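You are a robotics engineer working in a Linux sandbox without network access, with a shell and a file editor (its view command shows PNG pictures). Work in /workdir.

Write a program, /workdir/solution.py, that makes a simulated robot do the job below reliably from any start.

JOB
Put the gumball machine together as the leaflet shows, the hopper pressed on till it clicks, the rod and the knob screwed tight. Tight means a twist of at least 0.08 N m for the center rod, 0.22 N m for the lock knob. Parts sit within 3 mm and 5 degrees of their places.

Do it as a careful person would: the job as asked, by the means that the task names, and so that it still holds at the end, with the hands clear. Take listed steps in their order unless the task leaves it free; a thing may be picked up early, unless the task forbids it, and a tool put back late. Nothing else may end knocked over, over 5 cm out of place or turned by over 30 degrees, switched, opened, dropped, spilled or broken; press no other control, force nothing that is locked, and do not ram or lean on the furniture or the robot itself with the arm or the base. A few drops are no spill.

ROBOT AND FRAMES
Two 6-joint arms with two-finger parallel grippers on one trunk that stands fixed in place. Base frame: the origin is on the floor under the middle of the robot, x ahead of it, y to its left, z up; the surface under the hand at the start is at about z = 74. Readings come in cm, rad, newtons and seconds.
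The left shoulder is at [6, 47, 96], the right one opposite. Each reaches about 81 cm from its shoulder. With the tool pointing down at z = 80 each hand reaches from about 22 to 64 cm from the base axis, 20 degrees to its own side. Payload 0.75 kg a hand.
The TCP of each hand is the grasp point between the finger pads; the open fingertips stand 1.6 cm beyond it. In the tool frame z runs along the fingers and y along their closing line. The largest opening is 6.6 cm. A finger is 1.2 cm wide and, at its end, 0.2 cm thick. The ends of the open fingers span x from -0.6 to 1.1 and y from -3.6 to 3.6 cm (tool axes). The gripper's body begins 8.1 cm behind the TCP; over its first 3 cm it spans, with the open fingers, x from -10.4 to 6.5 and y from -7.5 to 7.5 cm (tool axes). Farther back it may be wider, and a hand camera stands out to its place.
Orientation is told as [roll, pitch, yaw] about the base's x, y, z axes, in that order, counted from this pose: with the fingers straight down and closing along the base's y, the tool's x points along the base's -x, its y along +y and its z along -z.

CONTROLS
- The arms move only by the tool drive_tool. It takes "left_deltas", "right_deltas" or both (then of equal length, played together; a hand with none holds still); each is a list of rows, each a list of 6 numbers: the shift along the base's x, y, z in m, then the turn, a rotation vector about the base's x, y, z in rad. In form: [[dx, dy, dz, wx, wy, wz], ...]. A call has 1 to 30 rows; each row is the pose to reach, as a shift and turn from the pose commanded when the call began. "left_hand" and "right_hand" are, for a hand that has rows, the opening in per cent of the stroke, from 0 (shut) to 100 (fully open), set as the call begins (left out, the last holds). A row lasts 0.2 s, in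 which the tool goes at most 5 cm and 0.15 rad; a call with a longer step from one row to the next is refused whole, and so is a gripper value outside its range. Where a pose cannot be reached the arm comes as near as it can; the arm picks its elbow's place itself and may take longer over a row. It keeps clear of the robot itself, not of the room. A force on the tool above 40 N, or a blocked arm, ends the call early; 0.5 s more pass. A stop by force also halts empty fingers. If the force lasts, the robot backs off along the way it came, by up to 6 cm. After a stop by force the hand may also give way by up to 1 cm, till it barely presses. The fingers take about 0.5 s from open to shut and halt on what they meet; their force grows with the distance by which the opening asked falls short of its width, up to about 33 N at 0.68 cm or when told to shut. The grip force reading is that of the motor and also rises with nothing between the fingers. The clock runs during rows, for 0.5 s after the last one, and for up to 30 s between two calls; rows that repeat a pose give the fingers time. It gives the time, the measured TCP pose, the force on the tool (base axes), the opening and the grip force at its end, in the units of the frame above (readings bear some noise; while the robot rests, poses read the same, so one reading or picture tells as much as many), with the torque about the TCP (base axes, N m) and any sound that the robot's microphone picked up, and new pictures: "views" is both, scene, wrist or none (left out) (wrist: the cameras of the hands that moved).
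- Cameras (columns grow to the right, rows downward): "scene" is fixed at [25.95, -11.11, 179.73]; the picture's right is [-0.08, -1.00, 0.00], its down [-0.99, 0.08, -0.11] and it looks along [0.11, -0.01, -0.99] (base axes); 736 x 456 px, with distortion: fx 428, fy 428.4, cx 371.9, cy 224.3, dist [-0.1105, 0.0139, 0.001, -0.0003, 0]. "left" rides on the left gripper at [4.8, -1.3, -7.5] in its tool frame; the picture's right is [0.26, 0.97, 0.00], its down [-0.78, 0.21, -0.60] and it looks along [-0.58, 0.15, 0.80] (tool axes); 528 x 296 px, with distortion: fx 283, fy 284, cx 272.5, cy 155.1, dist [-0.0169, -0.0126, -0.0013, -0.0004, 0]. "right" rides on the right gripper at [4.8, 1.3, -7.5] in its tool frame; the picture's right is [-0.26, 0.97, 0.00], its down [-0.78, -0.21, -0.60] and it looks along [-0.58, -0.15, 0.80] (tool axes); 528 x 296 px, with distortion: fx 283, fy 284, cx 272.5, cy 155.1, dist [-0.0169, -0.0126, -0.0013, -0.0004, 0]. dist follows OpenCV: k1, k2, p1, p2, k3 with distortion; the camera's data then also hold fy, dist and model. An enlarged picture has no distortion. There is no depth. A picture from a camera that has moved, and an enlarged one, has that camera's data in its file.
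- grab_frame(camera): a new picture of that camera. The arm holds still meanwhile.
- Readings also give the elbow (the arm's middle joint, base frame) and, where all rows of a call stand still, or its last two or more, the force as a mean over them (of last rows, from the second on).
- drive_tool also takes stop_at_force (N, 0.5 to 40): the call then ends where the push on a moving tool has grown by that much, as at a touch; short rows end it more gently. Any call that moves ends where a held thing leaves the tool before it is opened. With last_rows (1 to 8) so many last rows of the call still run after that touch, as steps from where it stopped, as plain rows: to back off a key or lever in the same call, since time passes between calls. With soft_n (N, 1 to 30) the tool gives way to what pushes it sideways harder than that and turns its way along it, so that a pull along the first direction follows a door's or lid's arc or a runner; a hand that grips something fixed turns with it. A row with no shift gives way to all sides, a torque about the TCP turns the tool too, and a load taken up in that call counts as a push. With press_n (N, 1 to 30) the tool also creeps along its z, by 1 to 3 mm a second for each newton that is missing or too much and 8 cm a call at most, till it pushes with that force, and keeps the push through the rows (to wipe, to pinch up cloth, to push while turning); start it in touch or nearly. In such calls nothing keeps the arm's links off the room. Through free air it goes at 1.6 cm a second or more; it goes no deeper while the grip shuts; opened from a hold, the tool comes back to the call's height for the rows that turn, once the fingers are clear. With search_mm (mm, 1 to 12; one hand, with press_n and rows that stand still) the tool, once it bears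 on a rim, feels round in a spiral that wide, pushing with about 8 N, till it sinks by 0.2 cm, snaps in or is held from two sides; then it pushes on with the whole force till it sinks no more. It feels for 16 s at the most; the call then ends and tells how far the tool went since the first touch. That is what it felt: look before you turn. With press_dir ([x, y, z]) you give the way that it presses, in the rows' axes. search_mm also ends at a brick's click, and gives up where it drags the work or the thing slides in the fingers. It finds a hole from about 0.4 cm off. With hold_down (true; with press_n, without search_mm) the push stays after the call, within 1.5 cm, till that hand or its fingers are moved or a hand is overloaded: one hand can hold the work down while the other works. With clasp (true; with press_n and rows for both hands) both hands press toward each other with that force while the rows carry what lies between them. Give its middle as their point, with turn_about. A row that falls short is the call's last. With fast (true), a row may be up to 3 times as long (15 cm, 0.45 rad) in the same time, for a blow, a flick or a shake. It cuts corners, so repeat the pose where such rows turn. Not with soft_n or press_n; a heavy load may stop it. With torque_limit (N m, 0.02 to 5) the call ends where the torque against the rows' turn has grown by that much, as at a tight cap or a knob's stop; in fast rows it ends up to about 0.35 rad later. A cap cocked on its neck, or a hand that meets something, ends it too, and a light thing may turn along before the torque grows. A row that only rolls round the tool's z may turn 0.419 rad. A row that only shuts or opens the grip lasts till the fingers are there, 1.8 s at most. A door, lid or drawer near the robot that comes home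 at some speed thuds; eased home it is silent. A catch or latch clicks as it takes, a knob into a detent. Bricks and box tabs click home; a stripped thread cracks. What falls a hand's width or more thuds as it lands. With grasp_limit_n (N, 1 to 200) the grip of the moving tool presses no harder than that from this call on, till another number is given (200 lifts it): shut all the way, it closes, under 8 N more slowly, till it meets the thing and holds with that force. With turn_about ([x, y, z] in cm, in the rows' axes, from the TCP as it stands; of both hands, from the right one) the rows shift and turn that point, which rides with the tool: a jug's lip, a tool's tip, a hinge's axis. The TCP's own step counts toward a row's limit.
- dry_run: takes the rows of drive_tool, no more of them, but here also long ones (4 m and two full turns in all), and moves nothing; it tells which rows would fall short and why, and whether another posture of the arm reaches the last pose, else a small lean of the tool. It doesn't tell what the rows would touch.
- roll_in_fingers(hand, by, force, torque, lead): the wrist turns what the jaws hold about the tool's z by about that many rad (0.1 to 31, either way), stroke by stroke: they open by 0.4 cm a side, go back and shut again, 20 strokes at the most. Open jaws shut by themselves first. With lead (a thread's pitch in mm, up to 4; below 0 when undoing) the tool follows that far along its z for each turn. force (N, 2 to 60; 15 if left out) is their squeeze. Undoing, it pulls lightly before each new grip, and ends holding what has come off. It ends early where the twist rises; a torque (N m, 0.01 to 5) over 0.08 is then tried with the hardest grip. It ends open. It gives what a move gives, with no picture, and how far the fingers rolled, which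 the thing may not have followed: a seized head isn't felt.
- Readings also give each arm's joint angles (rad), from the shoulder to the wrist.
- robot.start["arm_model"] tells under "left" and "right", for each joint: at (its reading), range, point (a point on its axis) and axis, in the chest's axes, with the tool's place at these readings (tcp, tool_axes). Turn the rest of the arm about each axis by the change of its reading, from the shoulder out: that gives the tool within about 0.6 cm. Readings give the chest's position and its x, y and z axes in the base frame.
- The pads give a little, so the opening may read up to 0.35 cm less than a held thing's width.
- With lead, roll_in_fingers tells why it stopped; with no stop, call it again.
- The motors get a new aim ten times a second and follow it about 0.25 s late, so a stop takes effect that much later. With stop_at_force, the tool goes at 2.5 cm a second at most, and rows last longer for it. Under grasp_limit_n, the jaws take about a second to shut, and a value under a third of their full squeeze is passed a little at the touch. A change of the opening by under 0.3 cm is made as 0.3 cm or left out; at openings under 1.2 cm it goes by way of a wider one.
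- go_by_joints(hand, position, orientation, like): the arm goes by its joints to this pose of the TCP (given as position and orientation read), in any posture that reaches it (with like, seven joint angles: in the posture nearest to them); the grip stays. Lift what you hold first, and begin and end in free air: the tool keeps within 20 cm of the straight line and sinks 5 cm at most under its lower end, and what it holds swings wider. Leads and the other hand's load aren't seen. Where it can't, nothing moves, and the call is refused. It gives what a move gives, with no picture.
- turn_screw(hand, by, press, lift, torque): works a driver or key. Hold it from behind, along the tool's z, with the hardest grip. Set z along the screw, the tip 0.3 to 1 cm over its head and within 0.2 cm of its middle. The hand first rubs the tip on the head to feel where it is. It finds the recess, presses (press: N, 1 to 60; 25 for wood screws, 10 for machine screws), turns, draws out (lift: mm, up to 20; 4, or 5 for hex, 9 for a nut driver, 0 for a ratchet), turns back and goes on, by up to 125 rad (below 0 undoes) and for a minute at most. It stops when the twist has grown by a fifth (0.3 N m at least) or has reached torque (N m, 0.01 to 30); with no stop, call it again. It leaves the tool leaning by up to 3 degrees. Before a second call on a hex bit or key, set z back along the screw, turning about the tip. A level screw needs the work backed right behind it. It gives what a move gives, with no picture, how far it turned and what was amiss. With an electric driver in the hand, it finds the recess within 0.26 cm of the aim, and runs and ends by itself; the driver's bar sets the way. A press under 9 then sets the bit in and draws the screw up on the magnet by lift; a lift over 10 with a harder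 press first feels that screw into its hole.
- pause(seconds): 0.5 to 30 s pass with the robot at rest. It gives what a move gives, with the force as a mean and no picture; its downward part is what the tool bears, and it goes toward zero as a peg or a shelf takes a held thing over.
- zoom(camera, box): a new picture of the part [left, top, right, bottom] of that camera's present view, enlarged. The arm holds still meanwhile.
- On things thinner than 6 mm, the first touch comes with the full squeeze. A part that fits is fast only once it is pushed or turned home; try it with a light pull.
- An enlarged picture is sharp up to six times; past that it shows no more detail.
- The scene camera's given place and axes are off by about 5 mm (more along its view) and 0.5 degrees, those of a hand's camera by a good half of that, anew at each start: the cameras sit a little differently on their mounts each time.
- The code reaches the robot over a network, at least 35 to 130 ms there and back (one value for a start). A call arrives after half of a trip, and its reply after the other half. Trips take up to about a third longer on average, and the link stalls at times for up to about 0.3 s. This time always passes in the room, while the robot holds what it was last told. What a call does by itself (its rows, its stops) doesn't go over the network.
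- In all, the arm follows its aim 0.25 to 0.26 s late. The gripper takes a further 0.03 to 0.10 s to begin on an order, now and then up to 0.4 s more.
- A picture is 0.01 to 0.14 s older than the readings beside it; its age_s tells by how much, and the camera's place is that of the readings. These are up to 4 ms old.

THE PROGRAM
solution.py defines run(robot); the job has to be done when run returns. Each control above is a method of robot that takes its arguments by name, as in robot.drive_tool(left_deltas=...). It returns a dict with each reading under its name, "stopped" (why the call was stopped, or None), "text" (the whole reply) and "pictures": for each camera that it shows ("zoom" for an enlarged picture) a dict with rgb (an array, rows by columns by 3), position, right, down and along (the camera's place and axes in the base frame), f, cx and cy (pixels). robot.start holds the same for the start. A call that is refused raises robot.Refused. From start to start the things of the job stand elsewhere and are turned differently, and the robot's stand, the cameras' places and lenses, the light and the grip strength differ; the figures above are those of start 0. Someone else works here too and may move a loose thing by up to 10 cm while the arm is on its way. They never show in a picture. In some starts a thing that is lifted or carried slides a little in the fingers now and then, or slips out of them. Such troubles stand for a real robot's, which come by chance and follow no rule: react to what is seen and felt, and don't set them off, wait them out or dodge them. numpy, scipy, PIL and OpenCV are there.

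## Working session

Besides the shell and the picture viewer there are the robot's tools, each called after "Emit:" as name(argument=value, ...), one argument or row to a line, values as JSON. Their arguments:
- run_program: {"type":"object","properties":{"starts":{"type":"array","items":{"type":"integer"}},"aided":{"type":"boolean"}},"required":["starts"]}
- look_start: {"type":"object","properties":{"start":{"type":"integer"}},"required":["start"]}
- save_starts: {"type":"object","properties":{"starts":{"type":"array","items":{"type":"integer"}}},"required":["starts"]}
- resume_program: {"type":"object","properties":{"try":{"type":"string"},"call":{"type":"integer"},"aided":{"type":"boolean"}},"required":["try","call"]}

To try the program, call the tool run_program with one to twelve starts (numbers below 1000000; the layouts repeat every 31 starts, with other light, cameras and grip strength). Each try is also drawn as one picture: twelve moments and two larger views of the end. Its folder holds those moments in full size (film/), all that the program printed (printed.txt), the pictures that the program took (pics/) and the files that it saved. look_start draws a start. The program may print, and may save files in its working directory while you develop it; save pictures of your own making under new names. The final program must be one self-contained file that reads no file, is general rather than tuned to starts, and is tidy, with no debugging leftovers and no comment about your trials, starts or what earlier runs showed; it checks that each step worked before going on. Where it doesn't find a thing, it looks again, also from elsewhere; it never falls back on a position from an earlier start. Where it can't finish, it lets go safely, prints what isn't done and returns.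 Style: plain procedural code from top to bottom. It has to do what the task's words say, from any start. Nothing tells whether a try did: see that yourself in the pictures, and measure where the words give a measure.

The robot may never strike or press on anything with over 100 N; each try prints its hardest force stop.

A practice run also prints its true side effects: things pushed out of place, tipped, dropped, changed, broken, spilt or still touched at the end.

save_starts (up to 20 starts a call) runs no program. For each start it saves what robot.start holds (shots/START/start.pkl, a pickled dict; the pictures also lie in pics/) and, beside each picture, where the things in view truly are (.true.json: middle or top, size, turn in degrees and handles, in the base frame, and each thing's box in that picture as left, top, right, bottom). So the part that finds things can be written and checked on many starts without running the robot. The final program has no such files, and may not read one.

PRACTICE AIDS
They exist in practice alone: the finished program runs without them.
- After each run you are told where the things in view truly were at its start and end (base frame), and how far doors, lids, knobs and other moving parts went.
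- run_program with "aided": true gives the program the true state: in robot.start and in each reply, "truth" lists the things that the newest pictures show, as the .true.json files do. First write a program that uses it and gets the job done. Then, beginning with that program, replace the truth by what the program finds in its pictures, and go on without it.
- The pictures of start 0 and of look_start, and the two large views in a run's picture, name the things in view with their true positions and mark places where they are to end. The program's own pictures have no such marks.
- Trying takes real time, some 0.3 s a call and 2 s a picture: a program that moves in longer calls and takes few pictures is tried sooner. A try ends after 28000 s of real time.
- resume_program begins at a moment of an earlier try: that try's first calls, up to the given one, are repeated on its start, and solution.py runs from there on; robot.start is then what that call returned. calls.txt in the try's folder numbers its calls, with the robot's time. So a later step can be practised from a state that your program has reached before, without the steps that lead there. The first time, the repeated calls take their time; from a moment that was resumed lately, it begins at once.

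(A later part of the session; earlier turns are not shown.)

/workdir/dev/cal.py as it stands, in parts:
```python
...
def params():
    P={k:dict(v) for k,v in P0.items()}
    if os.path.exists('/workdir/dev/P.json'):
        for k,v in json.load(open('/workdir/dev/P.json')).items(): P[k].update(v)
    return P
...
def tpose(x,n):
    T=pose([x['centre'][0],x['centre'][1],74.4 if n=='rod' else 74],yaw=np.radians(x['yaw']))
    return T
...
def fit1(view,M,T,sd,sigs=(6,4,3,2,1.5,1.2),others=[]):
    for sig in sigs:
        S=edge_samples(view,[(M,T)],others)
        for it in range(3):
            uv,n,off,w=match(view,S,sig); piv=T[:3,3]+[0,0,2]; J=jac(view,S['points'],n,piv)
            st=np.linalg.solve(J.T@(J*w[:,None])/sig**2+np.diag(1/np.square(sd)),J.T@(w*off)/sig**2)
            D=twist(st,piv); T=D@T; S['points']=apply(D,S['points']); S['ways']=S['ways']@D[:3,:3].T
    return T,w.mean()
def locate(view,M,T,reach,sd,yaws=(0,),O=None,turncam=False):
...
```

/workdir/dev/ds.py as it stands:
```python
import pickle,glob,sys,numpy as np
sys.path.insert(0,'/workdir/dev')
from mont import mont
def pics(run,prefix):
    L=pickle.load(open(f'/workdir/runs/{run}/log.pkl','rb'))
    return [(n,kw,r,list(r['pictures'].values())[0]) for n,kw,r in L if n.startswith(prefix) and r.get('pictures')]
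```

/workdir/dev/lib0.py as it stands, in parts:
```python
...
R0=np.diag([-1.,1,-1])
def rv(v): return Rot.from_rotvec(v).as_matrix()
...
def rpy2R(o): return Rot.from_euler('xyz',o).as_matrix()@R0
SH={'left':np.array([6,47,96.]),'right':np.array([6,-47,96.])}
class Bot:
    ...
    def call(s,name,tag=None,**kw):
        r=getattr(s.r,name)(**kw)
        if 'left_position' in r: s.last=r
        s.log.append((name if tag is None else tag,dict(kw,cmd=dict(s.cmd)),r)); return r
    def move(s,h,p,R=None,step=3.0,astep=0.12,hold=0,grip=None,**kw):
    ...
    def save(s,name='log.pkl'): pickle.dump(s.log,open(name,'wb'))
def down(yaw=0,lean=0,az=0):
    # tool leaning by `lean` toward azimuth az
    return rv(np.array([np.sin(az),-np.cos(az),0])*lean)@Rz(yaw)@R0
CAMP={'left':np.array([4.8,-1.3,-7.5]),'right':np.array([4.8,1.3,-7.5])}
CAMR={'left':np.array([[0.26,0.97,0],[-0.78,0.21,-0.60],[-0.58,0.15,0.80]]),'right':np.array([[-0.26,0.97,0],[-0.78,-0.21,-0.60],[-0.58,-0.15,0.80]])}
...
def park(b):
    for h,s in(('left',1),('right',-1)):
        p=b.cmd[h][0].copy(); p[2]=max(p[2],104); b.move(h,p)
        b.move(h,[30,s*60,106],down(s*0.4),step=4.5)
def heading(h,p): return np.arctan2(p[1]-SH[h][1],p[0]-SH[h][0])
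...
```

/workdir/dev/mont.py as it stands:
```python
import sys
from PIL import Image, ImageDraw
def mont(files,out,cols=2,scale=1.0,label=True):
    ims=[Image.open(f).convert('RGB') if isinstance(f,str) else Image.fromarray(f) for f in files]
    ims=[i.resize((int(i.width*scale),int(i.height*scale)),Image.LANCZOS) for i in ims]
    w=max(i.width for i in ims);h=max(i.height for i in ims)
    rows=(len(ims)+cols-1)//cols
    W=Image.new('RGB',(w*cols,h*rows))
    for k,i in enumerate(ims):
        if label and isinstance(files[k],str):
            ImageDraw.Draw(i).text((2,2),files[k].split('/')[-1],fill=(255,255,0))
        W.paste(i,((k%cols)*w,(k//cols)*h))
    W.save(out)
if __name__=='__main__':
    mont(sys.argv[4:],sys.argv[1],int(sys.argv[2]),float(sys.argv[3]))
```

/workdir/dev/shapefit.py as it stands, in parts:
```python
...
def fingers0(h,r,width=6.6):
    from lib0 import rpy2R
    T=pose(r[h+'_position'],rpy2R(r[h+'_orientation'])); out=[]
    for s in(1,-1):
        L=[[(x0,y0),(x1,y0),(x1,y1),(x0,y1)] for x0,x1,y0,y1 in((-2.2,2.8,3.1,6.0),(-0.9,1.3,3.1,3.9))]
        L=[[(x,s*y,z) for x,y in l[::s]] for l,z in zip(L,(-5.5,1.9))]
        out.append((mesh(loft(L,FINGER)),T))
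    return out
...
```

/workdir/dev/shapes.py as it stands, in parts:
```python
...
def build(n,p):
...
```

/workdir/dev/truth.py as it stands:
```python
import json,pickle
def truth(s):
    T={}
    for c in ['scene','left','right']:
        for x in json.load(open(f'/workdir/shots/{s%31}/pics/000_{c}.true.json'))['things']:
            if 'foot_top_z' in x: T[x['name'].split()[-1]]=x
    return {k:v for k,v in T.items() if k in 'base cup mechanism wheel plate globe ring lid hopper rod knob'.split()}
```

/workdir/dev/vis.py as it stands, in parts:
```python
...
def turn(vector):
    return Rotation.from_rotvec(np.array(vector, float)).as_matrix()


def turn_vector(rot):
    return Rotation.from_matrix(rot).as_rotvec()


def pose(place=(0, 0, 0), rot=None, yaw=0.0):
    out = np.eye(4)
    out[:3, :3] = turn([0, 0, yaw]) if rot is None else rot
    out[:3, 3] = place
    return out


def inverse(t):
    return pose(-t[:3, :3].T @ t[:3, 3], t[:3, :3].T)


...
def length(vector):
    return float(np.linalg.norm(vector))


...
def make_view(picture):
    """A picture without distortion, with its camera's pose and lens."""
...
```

View /tmp/a.png

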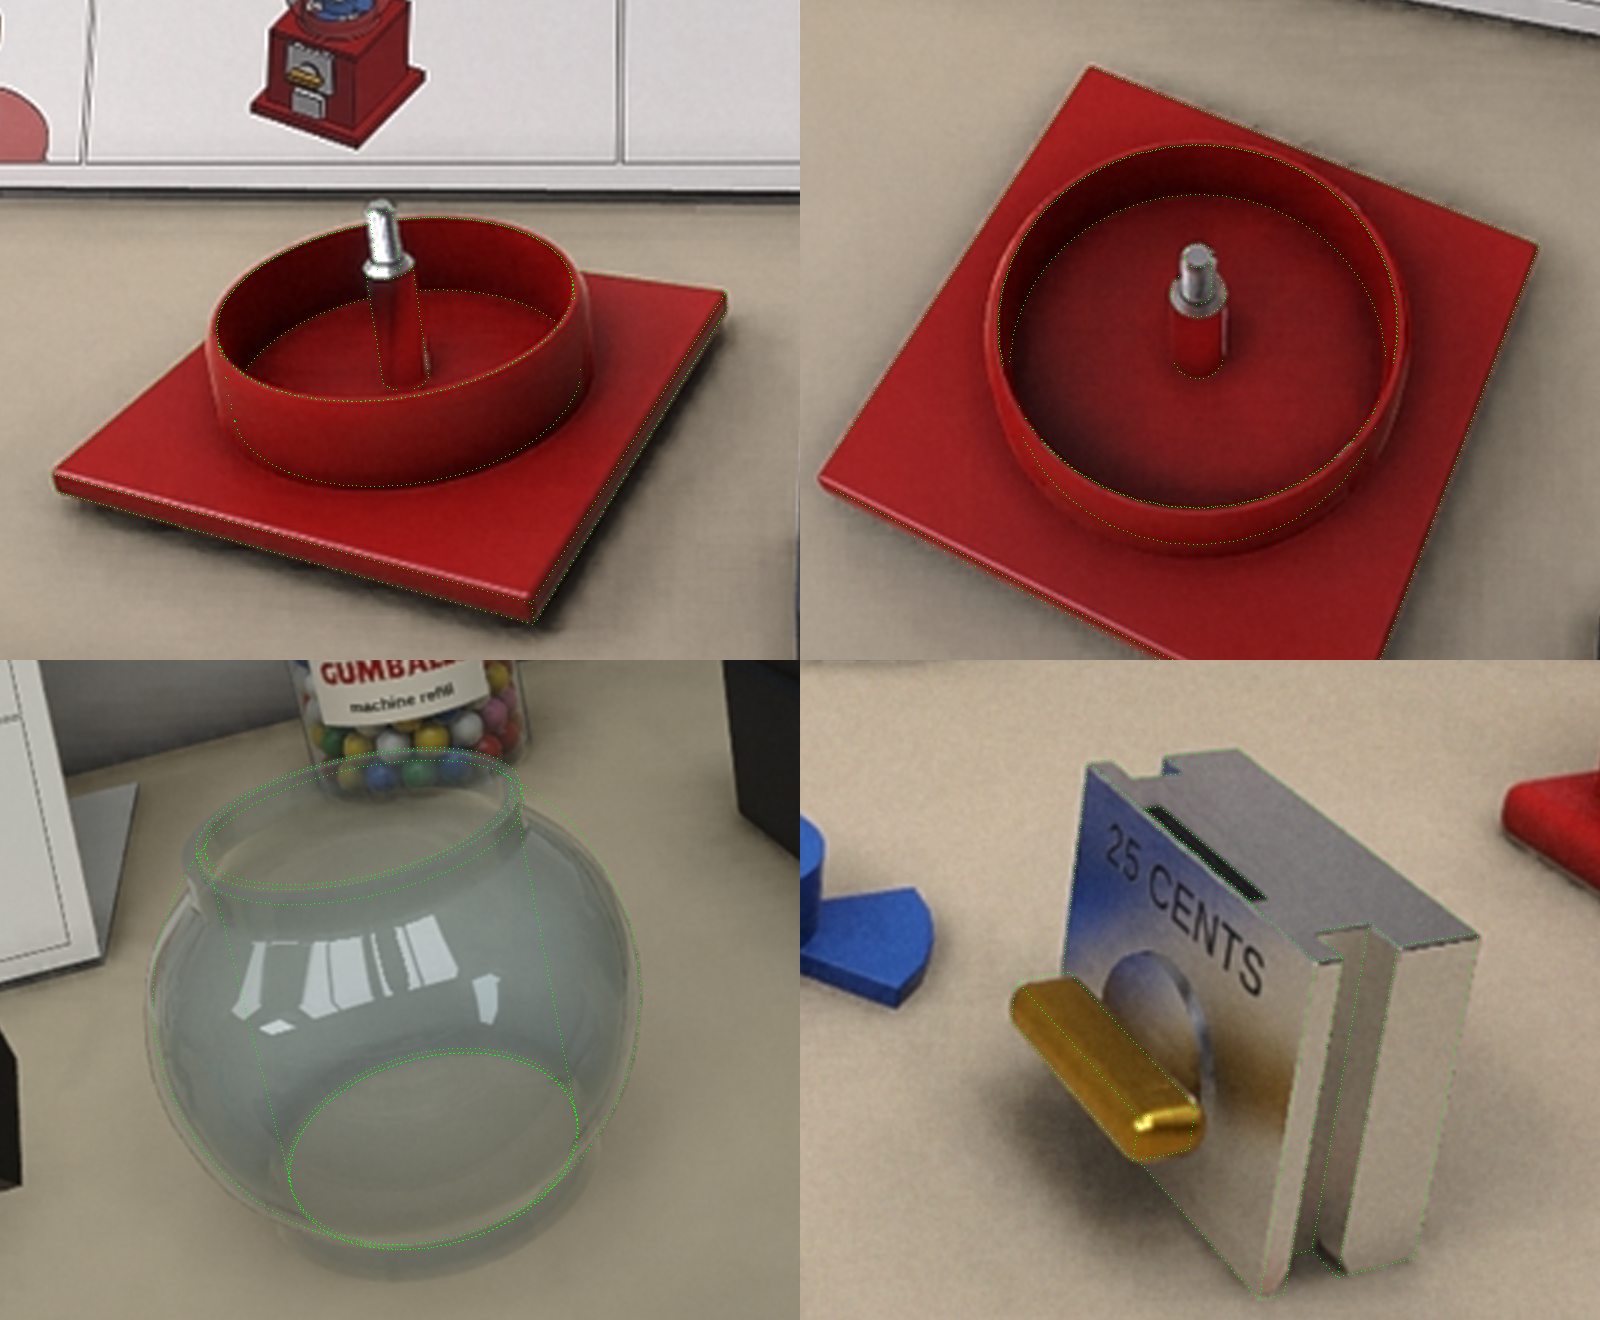

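```bash
cd /workdir; cat > dev/e3.py <<'E'
def run(robot):
    b=Bot(robot); rng=np.random.default_rng(1)
    for h in b.cmd: b.cmd[h]=(b.cmd[h][0],R0)
    park(b)
    r=b.call('grab_frame',camera='scene'); pic=r['pictures']['scene']
    T={x['name'].split()[-1]:x for x in r['truth']} if isinstance(r['truth'],list) else {x['name'].split()[-1]:x for x in r['truth']['things']}
    c=np.array(T['base']['centre']); h='left' if c[1]>0 else 'right'
    def shot(tag):
        r=b.last; R=rpy2R(r[h+'_orientation']); p=np.array(r[h+'_position'])
        q=CAMR[h]@(R.T@(c-p)-CAMP[h]); u,v=q[:2]/q[2]*283+[272,155]
        u=np.clip(u,170,358); v=np.clip(v,96,200)
        b.call('zoom',tag=tag,camera=h,box=[int(u-165),int(v-92),int(u+165),int(v+92)]); b.log[-1][1]['state']=r
    def place(yaw,lean,dist,u=0):
        az=heading(h,c); R=down(az+yaw,lean,az)
        ray=CAMR[h].T@np.array([u,(100-155)/283,1]); ray/=np.linalg.norm(ray)
        return c-R@(CAMP[h]+ray*dist),R
    for i in range(24):
        b.move(h,*place(rng.uniform(-1.3,1.3),rng.uniform(0,.4),rng.uniform(24,29),rng.uniform(-.15,.15))); shot('big')
    p,R=place(0,0,25); b.move(h,p,R); shot('small')
    for i in range(36):
        d=rng.normal(size=3)*[1,1,.7]*(1 if i%2 else .4); b.move(h,p+d,rv(rng.normal(size=3)*.015)@R); shot('small')
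    b.move(h,[30,np.sign(SH[h][1])*45,100],down(0))
    for g in [100,70,40,15,0]:
        b.move(h,b.cmd[h][0],grip=g,hold=4,views='wrist',tag='fing')
        b.call('zoom',tag='zfing',camera=h,box=[132,20,412,177]); b.log[-1][1]['state']=b.last
    b.save()
E
cat dev/lib0.py dev/e3.py > solution.py
```

```text
(no output)
```

Emit:
run_program(
  starts=[0,8,5],
  aided=true,
)

```text
start 0: the program ran to its end; ended at 107 s after 138 calls; force stops 0; side effects: none; picture: runs/006_start0/film.png
truly, at the start (base frame, cm): machine base middle [41.5, -11.5, 78.5], turned 14.0 degrees; coin cup middle [33.0, 3.4, 75.9], turned -93.0 degrees; coin mechanism middle [35.0, 12.0, 76.2], turned 121.0 degrees; candy wheel middle [63.9, 2.9, 75.2], turned 34.0 degrees; brush plate middle [46.6, 14.6, 74.8], turned 11.0 degrees; globe middle [55.3, -43.5, 78.8], turned -126.0 degrees; sealing ring middle [36.9, -27.3, 74.6], turned 117.0 degrees; machine lid middle [37.5, -41.4, 75.5], turned 103.0 degrees; hopper middle [46.8, 4.0, 76.5], turned -90.0 degrees; center rod middle [58.3, -27.5, 79.9], turned 90.0 degrees; lock knob middle [65.8, -11.8, 75.0], turned 93.0 degrees
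truly, at the end (base frame, cm): machine base middle [41.5, -11.5, 78.5], turned 14.0 degrees; coin cup middle [33.0, 3.4, 75.9], turned -93.0 degrees; coin mechanism middle [35.0, 12.0, 76.2], turned 121.0 degrees; candy wheel middle [63.9, 2.9, 75.2], turned 34.0 degrees; brush plate middle [46.6, 14.6, 74.8], turned 11.0 degrees; globe middle [55.3, -43.5, 78.8], turned -126.0 degrees; sealing ring middle [36.9, -27.3, 74.6], turned 117.0 degrees; machine lid middle [37.5, -41.4, 75.5], turned 103.0 degrees; hopper middle [46.8, 4.0, 76.5], turned -90.0 degrees; center rod middle [58.3, -27.5, 79.9], turned 90.0 degrees; lock knob middle [65.8, -11.8, 75.0], turned 93.0 degrees; green lead middle [36.0, -66.5, 74.3]; green plug middle [46.7, -71.7, 74.6], turned -90.0 degrees; green tray middle [51.6, 44.5, 75.4], turned -90.0 degrees

start 8: the program ran to its end; ended at 107 s after 138 calls; force stops 0; side effects: none; picture: runs/006_start8/film.png
truly, at the start (base frame, cm): machine base middle [46.7, -16.3, 78.5], turned -91.0 degrees; coin cup middle [35.6, -6.9, 75.9], turned -178.0 degrees; coin mechanism middle [29.0, 11.3, 76.2], turned -101.0 degrees; candy wheel middle [63.8, -5.4, 75.2], turned -75.0 degrees; brush plate middle [53.9, 8.7, 74.8], turned 17.0 degrees; globe middle [56.4, -44.5, 78.8], turned 139.0 degrees; sealing ring middle [32.3, -23.5, 74.6], turned -44.0 degrees; machine lid middle [39.2, -41.7, 75.5], turned 56.0 degrees; hopper middle [41.8, 9.2, 76.5], turned 164.0 degrees; center rod middle [58.3, -27.5, 79.9], turned 90.0 degrees; lock knob middle [60.7, -13.8, 75.0], turned -14.0 degrees
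truly, at the end (base frame, cm): machine base middle [46.7, -16.3, 78.5], turned -91.0 degrees; coin cup middle [35.6, -6.9, 75.9], turned -178.0 degrees; coin mechanism middle [29.0, 11.3, 76.2], turned -101.0 degrees; candy wheel middle [63.8, -5.4, 75.2], turned -75.0 degrees; brush plate middle [53.9, 8.7, 74.8], turned 17.0 degrees; globe middle [56.4, -44.5, 78.8], turned 139.0 degrees; sealing ring middle [32.3, -23.5, 74.6], turned -44.0 degrees; machine lid middle [39.2, -41.7, 75.5], turned 56.0 degrees; hopper middle [41.8, 9.2, 76.5], turned 164.0 degrees; center rod middle [58.3, -27.5, 79.9], turned 90.0 degrees; lock knob middle [60.7, -13.8, 75.0], turned -14.0 degrees; green lead middle [36.0, -66.5, 74.3]; green plug middle [46.7, -61.3, 74.6], turned -90.0 degrees; green plug middle [46.7, -71.7, 74.6], turned -90.0 degrees; green tray middle [51.6, 44.5, 75.4], turned -90.0 degrees

start 5: the program ran to its end; ended at 117 s after 138 calls; force stops 0; side effects: none; picture: runs/006_start5/film.png
truly, at the start (base frame, cm): machine base middle [44.3, 11.4, 78.5], turned 168.0 degrees; coin cup middle [31.2, 12.5, 75.9], turned 19.0 degrees; coin mechanism middle [31.0, 23.3, 76.2], turned -103.0 degrees; candy wheel middle [63.2, 2.2, 75.2], turned 122.0 degrees; brush plate middle [66.4, 26.6, 74.8], turned -68.0 degrees; globe middle [48.7, -18.8, 78.8], turned -72.0 degrees; sealing ring middle [32.0, -6.8, 74.6], turned 12.0 degrees; machine lid middle [32.9, -24.7, 75.5], turned -75.0 degrees; hopper middle [43.8, 29.7, 76.5], turned 33.0 degrees; center rod middle [58.3, -7.5, 79.9], turned 90.0 degrees; lock knob middle [57.6, 20.1, 75.0], turned -109.0 degrees; green tray middle [51.6, 64.5, 75.4], turned -90.0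 degrees
truly, at the end (base frame, cm): machine base middle [44.3, 11.4, 78.5], turned 168.0 degrees; coin cup middle [31.2, 12.5, 75.9], turned 19.0 degrees; coin mechanism middle [31.0, 23.3, 76.2], turned -103.0 degrees; candy wheel middle [63.2, 2.2, 75.2], turned 122.0 degrees; brush plate middle [66.4, 26.6, 74.8], turned -68.0 degrees; globe middle [48.7, -18.8, 78.8], turned -72.0 degrees; sealing ring middle [32.0, -6.8, 74.6], turned 12.0 degrees; machine lid middle [32.9, -24.7, 75.5], turned -75.0 degrees; hopper middle [43.8, 29.7, 76.5], turned 33.0 degrees; center rod middle [58.3, -7.5, 79.9], turned 90.0 degrees; lock knob middle [57.6, 20.1, 75.0], turned -109.0 degrees; green lead middle [36.0, -46.5, 74.3]; blue plug middle [46.8, -58.3, 74.6], turned -90.0 degrees; green plug middle [46.7, -51.7, 74.6], turned -90.0 degrees; green plug middle [46.7, -41.3, 74.6], turned -90.0 degrees; green tray middle [51.6, 64.5, 75.4], turned -90.0 degrees
```

```bash
cd /workdir; cat > dev/kin.py <<'E'
from vis import *
SHOULDER = {"left": np.array([6.0, 47.0, 96.0]), "right": np.array([6.0, -47.0, 96.0])}
LINKS = np.array([[0, 0, 0], [6, 0, 30], [0, 0, 30], [0, 0, 0], [0, 0, 0], [0, 0, 20.0]])
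AXES = np.array([[0, 0, 1], [0, 1, 0], [0, 1, 0], [0, 0, 1], [0, 1, 0], [0, 0, 1.0]])
DOWN = np.diag([-1.0, 1, -1])


def forward(hand, joints):
    """The tool's pose and the Jacobian (shift and turn of the tool in base axes) at these joint angles."""
    rot, place, axes, places = np.eye(3), SHOULDER[hand], [], []
    for angle, axis, link in zip(joints, AXES, LINKS):
        axes.append(rot @ axis), places.append(place)
        rot = rot @ turn(axis * angle)
        place = place + rot @ link
    return pose(place, rot), np.vstack([np.cross(axes, place - np.array(places)).T, np.array(axes).T])


def joints_for(hand, tool):
    wrist = tool[:3, 3] - LINKS[5, 2] * tool[:3, 2] - SHOULDER[hand]
    upper, fore, span = length(LINKS[1]), length(LINKS[2]), length(wrist)
    crook = np.arctan2(LINKS[1, 0], LINKS[1, 2])
    bend = np.arccos(np.clip((span ** 2 - upper ** 2 - fore ** 2) / (2 * upper * fore), -1, 1))
    heading = np.arctan2(wrist[1], wrist[0])
    pitch = np.arctan2(length(wrist[:2]), wrist[2]) - np.arctan2(fore * np.sin(bend), upper + fore * np.cos(bend))
    m = (turn([0, 0, heading]) @ turn([0, pitch + bend, 0])).T @ tool[:3, :3]
    return np.array([heading, pitch - crook, bend + crook, np.arctan2(m[1, 2], m[0, 2]), np.arccos(np.clip(m[2, 2], -1, 1)),
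                     np.arctan2(m[2, 1], -m[2, 0])])


def read_pose(reply, hand):
    return pose(reply[hand + "_position"], Rotation.from_euler("xyz", reply[hand + "_orientation"]).as_matrix() @ DOWN)


def difference(a, b):
    """The shift and turn, in base axes, that lead from pose b to pose a."""
    return np.r_[a[:3, 3] - b[:3, 3], turn_vector(a[:3, :3] @ b[:3, :3].T)]
E
cat > dev/an3.py <<'E'
from shapefit import *
from kin import *
P=params(); M=build('base',P['base']); out={}
for s in (0,8,5):
    L=pickle.load(open(f'/workdir/runs/006_start{s}/log.pkl','rb')); T0=tpose(truth(s)['base'],'base'); D=[]; last=np.eye(4)
    for n,kw,r in L:
        if n not in('big','small'): continue
        h=kw['camera']; v=make_view(r['pictures']['zoom']); st=kw['state']; o=fingers0(h,st); tool=read_pose(st,h)
        sd=[1,1,1,.05,.05,.05]
        T,sc=locate(v,M,tool@last@inverse(tool)@T0,60,sd,turncam=True); T,sc=fit1(v,M,T,sd,sigs=(4,3,2,1.5,1.2,1.2),others=o)
        true=T0@inverse(T)@tool
        if sc>.45: last=inverse(inverse(tool)@true)
        D.append(dict(n=n,h=h,tool=tool,true=true,sc=sc,q=st[h+'_joint angles'],cmd=pose(*kw['cmd'][h]),cam=v['pose'],F=st[h+'_ft_force']))
    out[s]=D; print(s,np.array([d['sc'] for d in D]).min(), joints_for(h,tool).round(3),st[h+'_joint angles'])
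pickle.dump(out,open('/tmp/an3.pkl','wb'))
E
cd dev; python3 an3.py; cat > /tmp/a.py <<'E'
from cal import *
from kin import *
out=pickle.load(open('/tmp/an3.pkl','rb'))
for s,D in out.items():
    D=[d for d in D if d['sc']>.4]; h=D[0]['h']; A=[];y=[]
    for d in D:
        q=joints_for(h,d['tool']); _,J=forward(h,q); R=d['tool'][:3,:3]
        mount=np.zeros((6,6)); mount[:3,:3]=R; mount[3:,3:]=R
        A.append(np.hstack([J,mount])); y.append(difference(d['true'],d['tool']))
    A=np.array(A);y=np.array(y); W=np.array([1/.05]*3+[1/.003]*3)
    pri=np.diag(1/np.array([.03]*6+[.25]*3+[.004]*3))
    x=np.linalg.lstsq(np.vstack([(A*W[None,:,None]).reshape(-1,12),pri]),np.r_[(y*W).ravel(),np.zeros(12)],rcond=None)[0]
    res=y-A@x; big=np.array([d['n']=='big' for d in D]); k=np.array([10]*3+[57.3]*3)
    print(s,'offs',np.degrees(x[:6]),'mount',x[6:]*k); print(' raw mean',y.mean(0)*k,'sd',y[big].std(0)*k)
    print(' big res',res[big].std(0)*k,' small res',res[~big].std(0)*k)
    if s==0: print((res[~big]*k)[:16])
    c=np.array([joints_for(h,d['tool'])-joints_for(h,d['cmd']) for d in D])
    print(' q-qcmd min',c.min(0)*1000,'max',c.max(0)*1000)
E
PYTHONPATH=. python3 /tmp/a.py
```

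```text
0 0.48097580160439146 [0.83 0.36 1.49 0.02 1.3  0.04] [0.829, 0.363, 0.0, 1.484, 0.019, 1.306, 0.044]
8 0.4774022568453943 [0.69 0.39 1.45 0.01 1.32 0.04] [0.689, 0.391, 0.0, 1.445, 0.014, 1.321, 0.038]
5 0.4731952397670275 [-0.76  0.41  1.46 -0.    1.31 -0.01] [0.763, 0.414, 0.0, 1.456, 0.003, 1.311, 0.007]Traceback (most recent call last):
  File "/tmp/a.py", line 1, in <module>
    from cal import *
  File "/workdir/dev/cal.py", line 2, in <module>
    from shapes import *
  File "/workdir/dev/shapes.py", line 1, in <module>
    from vis import *
  File "/workdir/dev/vis.py", line 1, in <module>
    import cv2
ModuleNotFoundError: No module named 'cv2'
```

```bash
cd /workdir/dev; echo $PYTHONPATH; cp /tmp/a.py an3b.py; python3 an3b.py
```

```text
0 offs [-0.51 -0.12 -0.08  1.18  0.26  4.08] mount [-4.69 -1.9   3.21  0.01  0.28  0.07]
 raw mean [ 4.08  1.67 -1.73  0.7   1.22 -5.  ] sd [1.56 3.16 1.29 0.46 0.53 0.18]
 big res [0.51 0.43 1.45 0.21 0.26 0.17]  small res [0.16 0.19 0.18 0.08 0.05 0.05]
[[ 0.07  0.15  0.23 -0.03  0.07 -0.09]
 [ 0.33 -0.16 -0.08  0.04  0.02 -0.02]
 [ 0.2  -0.26  0.11 -0.    0.13 -0.05]
 [ 0.53 -0.49  0.05  0.12  0.11  0.04]
 [ 0.3   0.01  0.04 -0.    0.12 -0.07]
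 [ 0.17 -0.17  0.06  0.05  0.05 -0.08]
 [ 0.4  -0.12 -0.09  0.    0.02 -0.06]
 [ 0.19 -0.3  -0.05  0.04  0.05 -0.03]
 [ 0.02  0.05  0.03 -0.03 -0.03 -0.04]
 [ 0.03 -0.37  0.15  0.02 -0.   -0.04]
 [ 0.19 -0.28  0.23  0.12  0.03  0.06]
 [ 0.37 -0.17  0.23  0.03  0.12 -0.13]
 [ 0.12 -0.26 -0.01  0.05  0.02 -0.  ]
 [ 0.16 -0.28 -0.1   0.05  0.07 -0.02]
 [ 0.2  -0.07  0.06  0.01  0.03 -0.12]
 [-0.09  0.19  0.22 -0.25 -0.04 -0.08]]
 q-qcmd min [-11.42 -23.14 -27.92  -6.15  -1.61 -26.68] max [ 3.62 34.33 22.23 18.1  48.78  3.21]
8 offs [ 1.3   0.16  0.39 -2.67 -1.67 -0.18] mount [ 4.27  2.34 -5.26  0.49 -0.39 -0.  ]
 raw mean [-2.68  2.45  2.13 -1.41 -3.01  2.31] sd [1.66 4.47 1.45 0.76 0.28 0.31]
 big res [0.72 2.72 1.46 0.74 0.22 0.19]  small res [0.17 0.32 0.24 0.13 0.06 0.04]
 q-qcmd min [-19.16 -18.41 -20.59  -6.82  -2.17 -28.73] max [ 4.75 34.62 21.24 19.39 38.75  5.32]
5 offs [ 0.2  -0.33  0.32 -1.29 -0.72 -0.79] mount [-2.36  1.77 -1.48  0.22 -0.08 -0.01]
 raw mean [ 1.51 -2.62  2.65 -1.6   0.46  1.4 ] sd [0.76 2.03 1.21 0.19 0.25 0.21]
 big res [0.49 0.81 1.06 0.21 0.23 0.17]  small res [0.23 0.34 0.23 0.1  0.05 0.04]
 q-qcmd min [ -5.39 -16.06 -12.29 -15.21 -10.35  -9.83] max [ 7.89 35.25 24.88 12.75 24.73 20.83]
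```

```bash
cd /workdir/dev; cat > an3c.py <<'E'
from cal import *
from kin import *
out=pickle.load(open('/tmp/an3.pkl','rb'))
def feats(h,tool,mode):
    q=joints_for(h,tool); _,J=forward(h,q); R=tool[:3,:3]
    mount=np.zeros((6,6)); mount[:3,:3]=R; mount[3:,3:]=R
    # torque of a unit weight at tool point
    def tq(pt): 
        r=R@pt; F=np.array([0,0,-1.]); return J.T@np.r_[F,np.cross(r,F)]
    t0=tq(np.array([0,0,-12.])); t1=tq(np.array([-10,0,-12.]))-t0
    F=[J,mount]; sd=[.03]*6+[.25]*3+[.004]*3
    if mode>=1:
        F+=[(J*t0/50)[:,1:3],(J*t0/8)[:,3:5],(J*t1/8)[:,3:5]]; sd+=[.02]*6
    return np.hstack(F),sd,t0,t1,q,J
for s,D in out.items():
    D=[d for d in D if d['sc']>.4]; h=D[0]['h']
    y=np.array([difference(d['true'],d['tool']) for d in D]); FF=[feats(h,d['tool'],1) for d in D]
    A=np.array([f[0] for f in FF]); sd=FF[0][1]
    W=np.array([1/.05]*3+[1/.003]*3); pri=np.diag(1/np.array(sd))
    x=np.linalg.lstsq(np.vstack([(A*W[None,:,None]).reshape(-1,len(sd)),pri]),np.r_[(y*W).ravel(),np.zeros(len(sd))],rcond=None)[0]
    res=y-A@x; big=np.array([d['n']=='big' for d in D]); k=np.array([10]*3+[57.3]*3)
    print(s,'offs',np.degrees(x[:6]),'mount',x[6:12]*k,'flex',np.degrees(x[12:]))
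    print(' big res',res[big].std(0)*k,' small res',res[~big].std(0)*k)
    if s==8:
        rows=[np.r_[f[2][3],f[3][3],np.degrees(np.linalg.solve(f[5],yy-a[:,6:12]@x[6:12]))] for f,yy,a in zip(FF[:25],y,A)]
        print(np.array(sorted(rows,key=lambda r:r[0]+.15*r[1])))
E
python3 an3c.py; cat > /tmp/a.py <<'E'
import sys; sys.path.insert(0,'/workdir/dev')
from ds import *
mont([p['rgb'] for _,_,_,p in pics('006_start8','zfing')]+[p['rgb'] for _,_,_,p in pics('006_start8','fing')][::2]+[p['rgb'] for _,_,_,p in pics('006_start5','zfing')][:1],'/tmp/a.png',3)
E
python3 /tmp/a.py
```

```text
0 offs [-0.52  0.26  0.25  1.21  0.15  4.07] mount [-5.18 -1.95  2.48  0.03  0.14  0.07] flex [-0.37 -0.46  0.65 -0.23  0.11  0.11]
 big res [0.47 0.47 1.44 0.21 0.26 0.16]  small res [0.17 0.19 0.17 0.08 0.06 0.05]
8 offs [ 1.3  -0.79 -0.49 -2.72 -1.51 -0.16] mount [ 4.34  2.52 -4.44  0.44 -0.38 -0.  ] flex [ 1.02  1.41  1.29  0.07 -0.05 -0.04]
 big res [0.68 2.68 1.3  0.76 0.24 0.18]  small res [0.18 0.32 0.29 0.13 0.06 0.04]
[[-0.28 -8.65 -0.65 -1.17  2.78  0.4  -4.07 -3.85]
 [-0.36 -7.7   1.99 -0.04 -0.25 -4.06 -0.71  1.19]
 [-0.28 -7.95  1.11  0.57 -0.32 -2.23 -1.2  -0.84]
 [-0.14 -8.15  1.56  0.1   0.41 -2.75 -1.94  0.05]
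 [-0.14 -7.78  1.61  0.29 -0.22 -3.14 -1.    0.26]
 [-0.27 -6.45  1.74  0.27 -0.22 -3.53 -1.22  0.75]
 [-0.07 -7.62  1.66  0.36 -0.31 -3.02 -0.96  0.18]
 [-0.44 -4.96  1.64 -0.06 -0.14 -3.62 -0.8   0.37]
 [-0.17 -6.7  -0.73 -1.53  3.12 -0.3  -4.02 -3.73]
 [-0.32 -3.67  1.41  0.04 -0.5  -3.2  -0.15 -0.17]
 [-0.06 -3.77  1.7   0.21  0.11 -3.14 -1.46  0.48]
 [ 0.05 -2.81  1.68  0.2  -0.65 -3.13 -0.04  0.64]
 [-0.23 -0.84  1.11  0.29  0.39 -2.32 -2.12 -0.76]
 [-0.04 -1.13  1.5   0.1   0.32 -2.88 -1.53  0.1 ]
 [-0.04  0.36  1.47  0.31 -0.02 -2.93 -1.22  0.18]
 [-0.    3.26  1.26 -0.1   0.72 -2.68 -1.92 -0.11]
 [ 0.07  4.19  1.27 -0.05  0.65 -2.75 -1.95 -0.16]
 [ 0.17  4.47  1.37  0.15  0.33 -2.89 -1.68 -0.01]
 [ 0.01  6.02  1.28 -0.46  1.32 -2.73 -2.34 -0.22]
 [ 0.17  5.44  1.38 -0.12  0.87 -2.96 -2.18 -0.1 ]
 [ 0.16  8.41  1.27 -0.38  1.25 -2.84 -2.27 -0.41]
 [ 0.32  7.73  1.33 -0.16  0.14 -2.34 -0.91 -0.38]
 [ 0.37  7.45  1.27 -0.03  0.6  -2.76 -1.8  -0.42]
 [ 0.28  9.43  1.14 -0.34  1.05 -2.52 -2.03 -0.54]
 [ 0.52  7.85  1.38 -0.    0.69 -3.05 -2.02 -0.12]]
5 offs [ 0.21 -0.47 -0.41 -1.31 -0.78 -0.77] mount [-2.29  1.73 -2.09  0.22 -0.07 -0.01] flex [ 0.22  1.35  0.91 -0.37 -0.08 -0.02]
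 big res [0.5  0.76 1.01 0.22 0.22 0.17]  small res [0.23 0.33 0.21 0.1  0.05 0.04]
```

View /tmp/a.png

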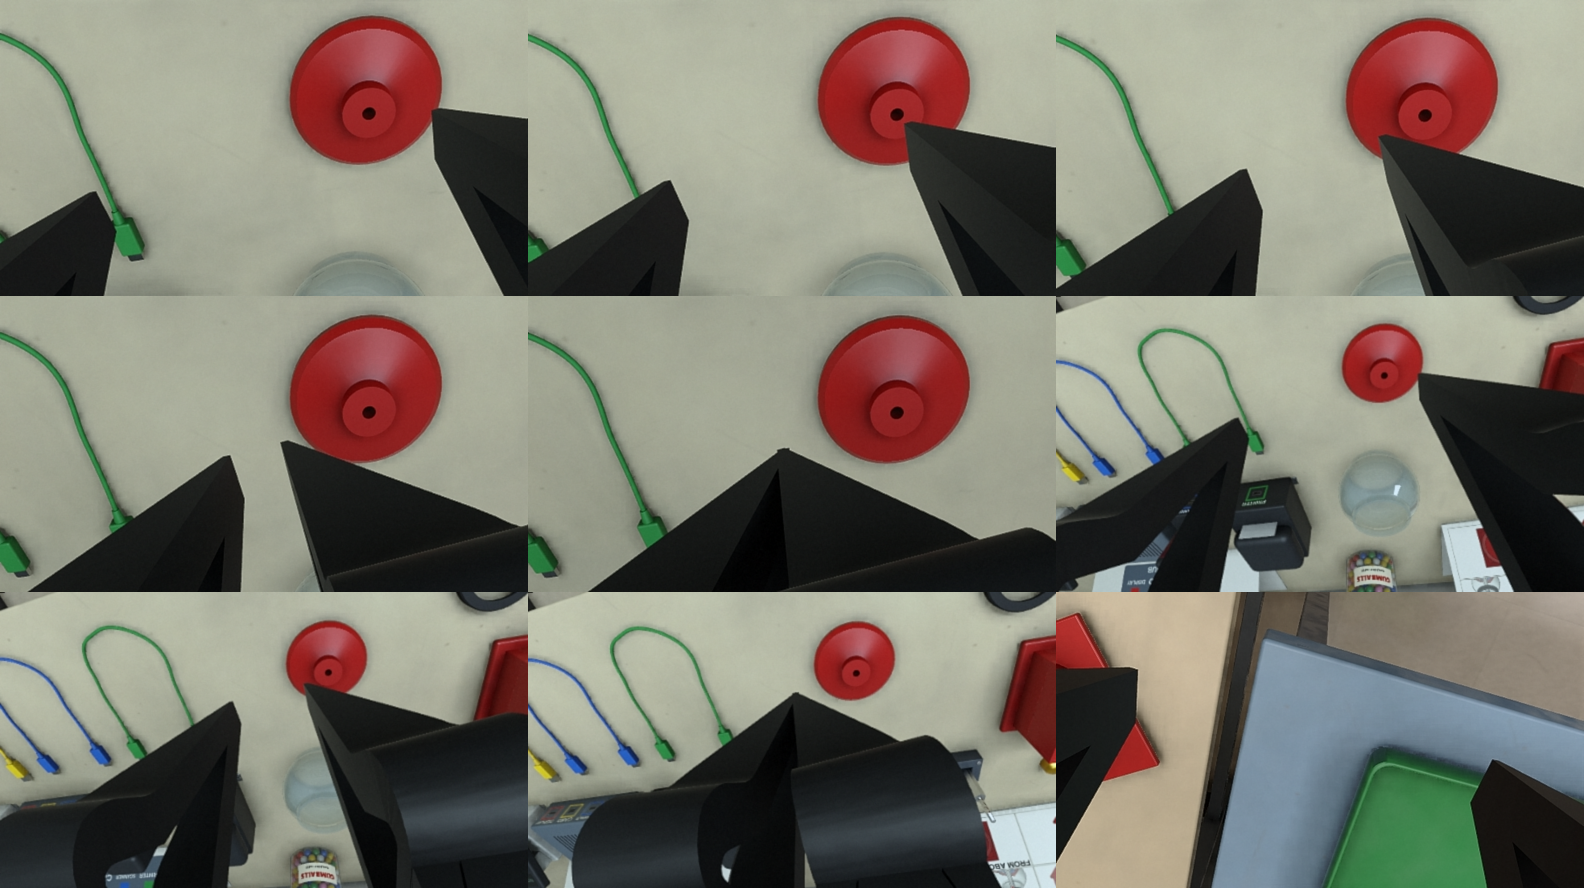

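```bash
cd /workdir; cat > dev/e4.py <<'E'
def run(robot):
    b=Bot(robot)
    for h in b.cmd: b.cmd[h]=(b.cmd[h][0],R0)
    park(b)
    for pl,pr in (([42,14,97],[40,-14,97]),([40,40,90],[36,-44,92])):
        b.move('left',pl,down(-.7)); b.move('right',pr,down(.7))
        q0={h:joints_for(h,pose(*b.cmd[h])) for h in b.cmd}; a=0
        for st in [.003]*10+[-.003]*24+[.001]*6+[.003]*12+[.001]*12+['p','p',-.07,'p',.07,'p',-.07,.07,-.03,.03]:
            if st=='p': b.call('pause',tag='sweep',seconds=2); continue
            a+=st; kw={}
            for h in b.cmd:
                T=forward(h,q0[h]+a*np.array([1,1,-1,1,1,1]))[0]; d=difference(T,pose(*b.cmd[h])); d[:3]/=100; n=1 if abs(st)<.01 else 4
                kw[h+'_deltas']=[list(d*(i+1)/n) for i in range(n)]; b.cmd[h]=(T[:3,3],T[:3,:3])
            b.call('drive_tool',tag='sweep',**kw)
    b.save()
E
cat dev/vis.py dev/kin.py dev/lib0.py dev/e4.py | grep -v "^from vis" > solution.py
```

```text
(no output)
```

Emit:
run_program(
  starts=[8,3],
)

```text
start 8: the program ran to its end; ended at 157 s after 156 calls; force stops 0; side effects: none; picture: runs/007_start8/film.png
truly, at the start (base frame, cm): machine base middle [46.7, -16.3, 78.5], turned -91.0 degrees; coin cup middle [35.6, -6.9, 75.9], turned -178.0 degrees; coin mechanism middle [29.0, 11.3, 76.2], turned -101.0 degrees; candy wheel middle [63.8, -5.4, 75.2], turned -75.0 degrees; brush plate middle [53.9, 8.7, 74.8], turned 17.0 degrees; globe middle [56.4, -44.5, 78.8], turned 139.0 degrees; sealing ring middle [32.3, -23.5, 74.6], turned -44.0 degrees; machine lid middle [39.2, -41.7, 75.5], turned 56.0 degrees; hopper middle [41.8, 9.2, 76.5], turned 164.0 degrees; center rod middle [58.3, -27.5, 79.9], turned 90.0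 degrees; lock knob middle [60.7, -13.8, 75.0], turned -14.0 degrees
truly, at the end (base frame, cm): machine base middle [46.7, -16.3, 78.5], turned -91.0 degrees; coin cup middle [35.6, -6.9, 75.9], turned -178.0 degrees; coin mechanism middle [29.0, 11.3, 76.2], turned -101.0 degrees; candy wheel middle [63.8, -5.4, 75.2], turned -75.0 degrees; brush plate middle [53.9, 8.7, 74.8], turned 17.0 degrees; globe middle [56.4, -44.5, 78.8], turned 139.0 degrees; sealing ring middle [32.3, -23.5, 74.6], turned -44.0 degrees; machine lid middle [39.2, -41.7, 75.5], turned 56.0 degrees; hopper middle [41.8, 9.2, 76.5], turned 164.0 degrees; center rod middle [58.3, -27.5, 79.9], turned 90.0 degrees; lock knob middle [60.7, -13.8, 75.0], turned -14.0 degrees; green tray middle [51.6, 44.5, 75.4], turned -90.0 degrees; green plug middle [46.7, -61.3, 74.6], turned -90.0 degrees; green lead middle [36.0, -66.5, 74.3]; price flag middle [68.8, 39.0, 78.8], turned -90.0 degrees; price flag middle [68.8, 50.0, 78.8], turned -90.0 degrees

start 3: the program ran to its end; ended at 154 s after 156 calls; force stops 0; side effects: none; picture: runs/007_start3/film.png
truly, at the start (base frame, cm): machine base middle [48.0, -11.3, 78.5], turned 25.0 degrees; coin cup middle [32.9, -10.2, 75.9], turned 50.0 degrees; coin mechanism middle [31.7, 3.6, 76.2], turned -15.0 degrees; candy wheel middle [63.4, -1.6, 75.2], turned 83.0 degrees; brush plate middle [60.6, 12.7, 74.8], turned 21.0 degrees; globe middle [57.6, -39.5, 78.8], turned 2.0 degrees; sealing ring middle [35.2, -28.7, 74.6], turned 126.0 degrees; machine lid middle [42.7, -45.9, 75.5], turned -1.0 degrees; hopper middle [46.8, 5.9, 76.5], turned 70.0 degrees; center rod middle [58.3, -27.5, 79.9], turned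 90.0 degrees; lock knob middle [63.6, -17.0, 75.0], turned -56.0 degrees
truly, at the end (base frame, cm): machine base middle [48.0, -11.3, 78.5], turned 25.0 degrees; coin cup middle [32.9, -10.2, 75.9], turned 50.0 degrees; coin mechanism middle [31.7, 3.6, 76.2], turned -15.0 degrees; candy wheel middle [63.4, -1.6, 75.2], turned 83.0 degrees; brush plate middle [60.6, 12.7, 74.8], turned 21.0 degrees; globe middle [57.6, -39.5, 78.8], turned 2.0 degrees; sealing ring middle [35.2, -28.7, 74.6], turned 126.0 degrees; machine lid middle [42.7, -45.9, 75.5], turned -1.0 degrees; hopper middle [46.8, 5.9, 76.5], turned 70.0 degrees; center rod middle [58.3, -27.5, 79.9], turned 90.0 degrees; lock knob middle [63.6, -17.0, 75.0], turned -56.0 degrees; green tray middle [51.6, 44.5, 75.4], turned -90.0 degrees; green plug middle [46.8, -61.3, 74.6], turned -90.0 degrees; green lead middle [36.1, -66.5, 74.3]; price flag middle [68.8, 39.0, 78.8], turned -90.0 degrees; price flag middle [68.8, 50.0, 78.8], turned -90.0 degrees
```

```bash
cd /workdir/dev; cat > plot.py <<'E'
import numpy as np,cv2
def panel(series,title='',w=260,h=240,lim=None):
    im=np.full((h,w,3),255,np.uint8); X=np.concatenate([s[0] for s in series]);Y=np.concatenate([s[1] for s in series])
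    x0,x1=X.min(),X.max()+1e-9; y0,y1=lim or (Y.min(),Y.max()+1e-9)
    C=[(200,0,0),(0,0,200),(0,150,0),(200,120,0),(150,0,150),(0,0,0)]
    f=lambda x,y:np.column_stack([5+(x-x0)/(x1-x0)*(w-10),h-5-(y-y0)/(y1-y0)*(h-25)]).astype(np.int32)
    if y0<0<y1: cv2.polylines(im,[f(np.array([x0,x1]),np.zeros(2))],False,(190,190,190))
    for k,(x,y) in enumerate(series):
        p=f(np.array(x),np.array(y)); cv2.polylines(im,[p],False,C[k%6])
        for q in p: cv2.circle(im,tuple(map(int,q)),1,C[k%6],-1)
    cv2.putText(im,f'{title} {y0:.3g}..{y1:.3g}',(2,12),0,.4,(0,0,0)); cv2.rectangle(im,(0,0),(w-1,h-1),(0,0,0)); return im
E
cat > an4.py <<'E'
from cal import *
from kin import *
from plot import *
ims=[]
for s in (8,3):
  L=[x for x in pickle.load(open(glob.glob(f'/workdir/runs/007_start{s}/log.pkl')[0],'rb')) if x[0]=='sweep']; n=len(L)//2
  for h in('left','right'):
    qc=np.array([joints_for(h,pose(*kw['cmd'][h])) for _,kw,r in L]); q=np.array([joints_for(h,read_pose(r,h)) for _,kw,r in L])
    for j in range(6): ims.append(panel([(np.arange(n),1000*(qc-q)[k*n:k*n+n,j]) for k in(0,1)],f'{s}{h} j{j}'))
mont(ims,'/tmp/a.png',6)
E
python3 an4.py
```

```text
(no output)
```

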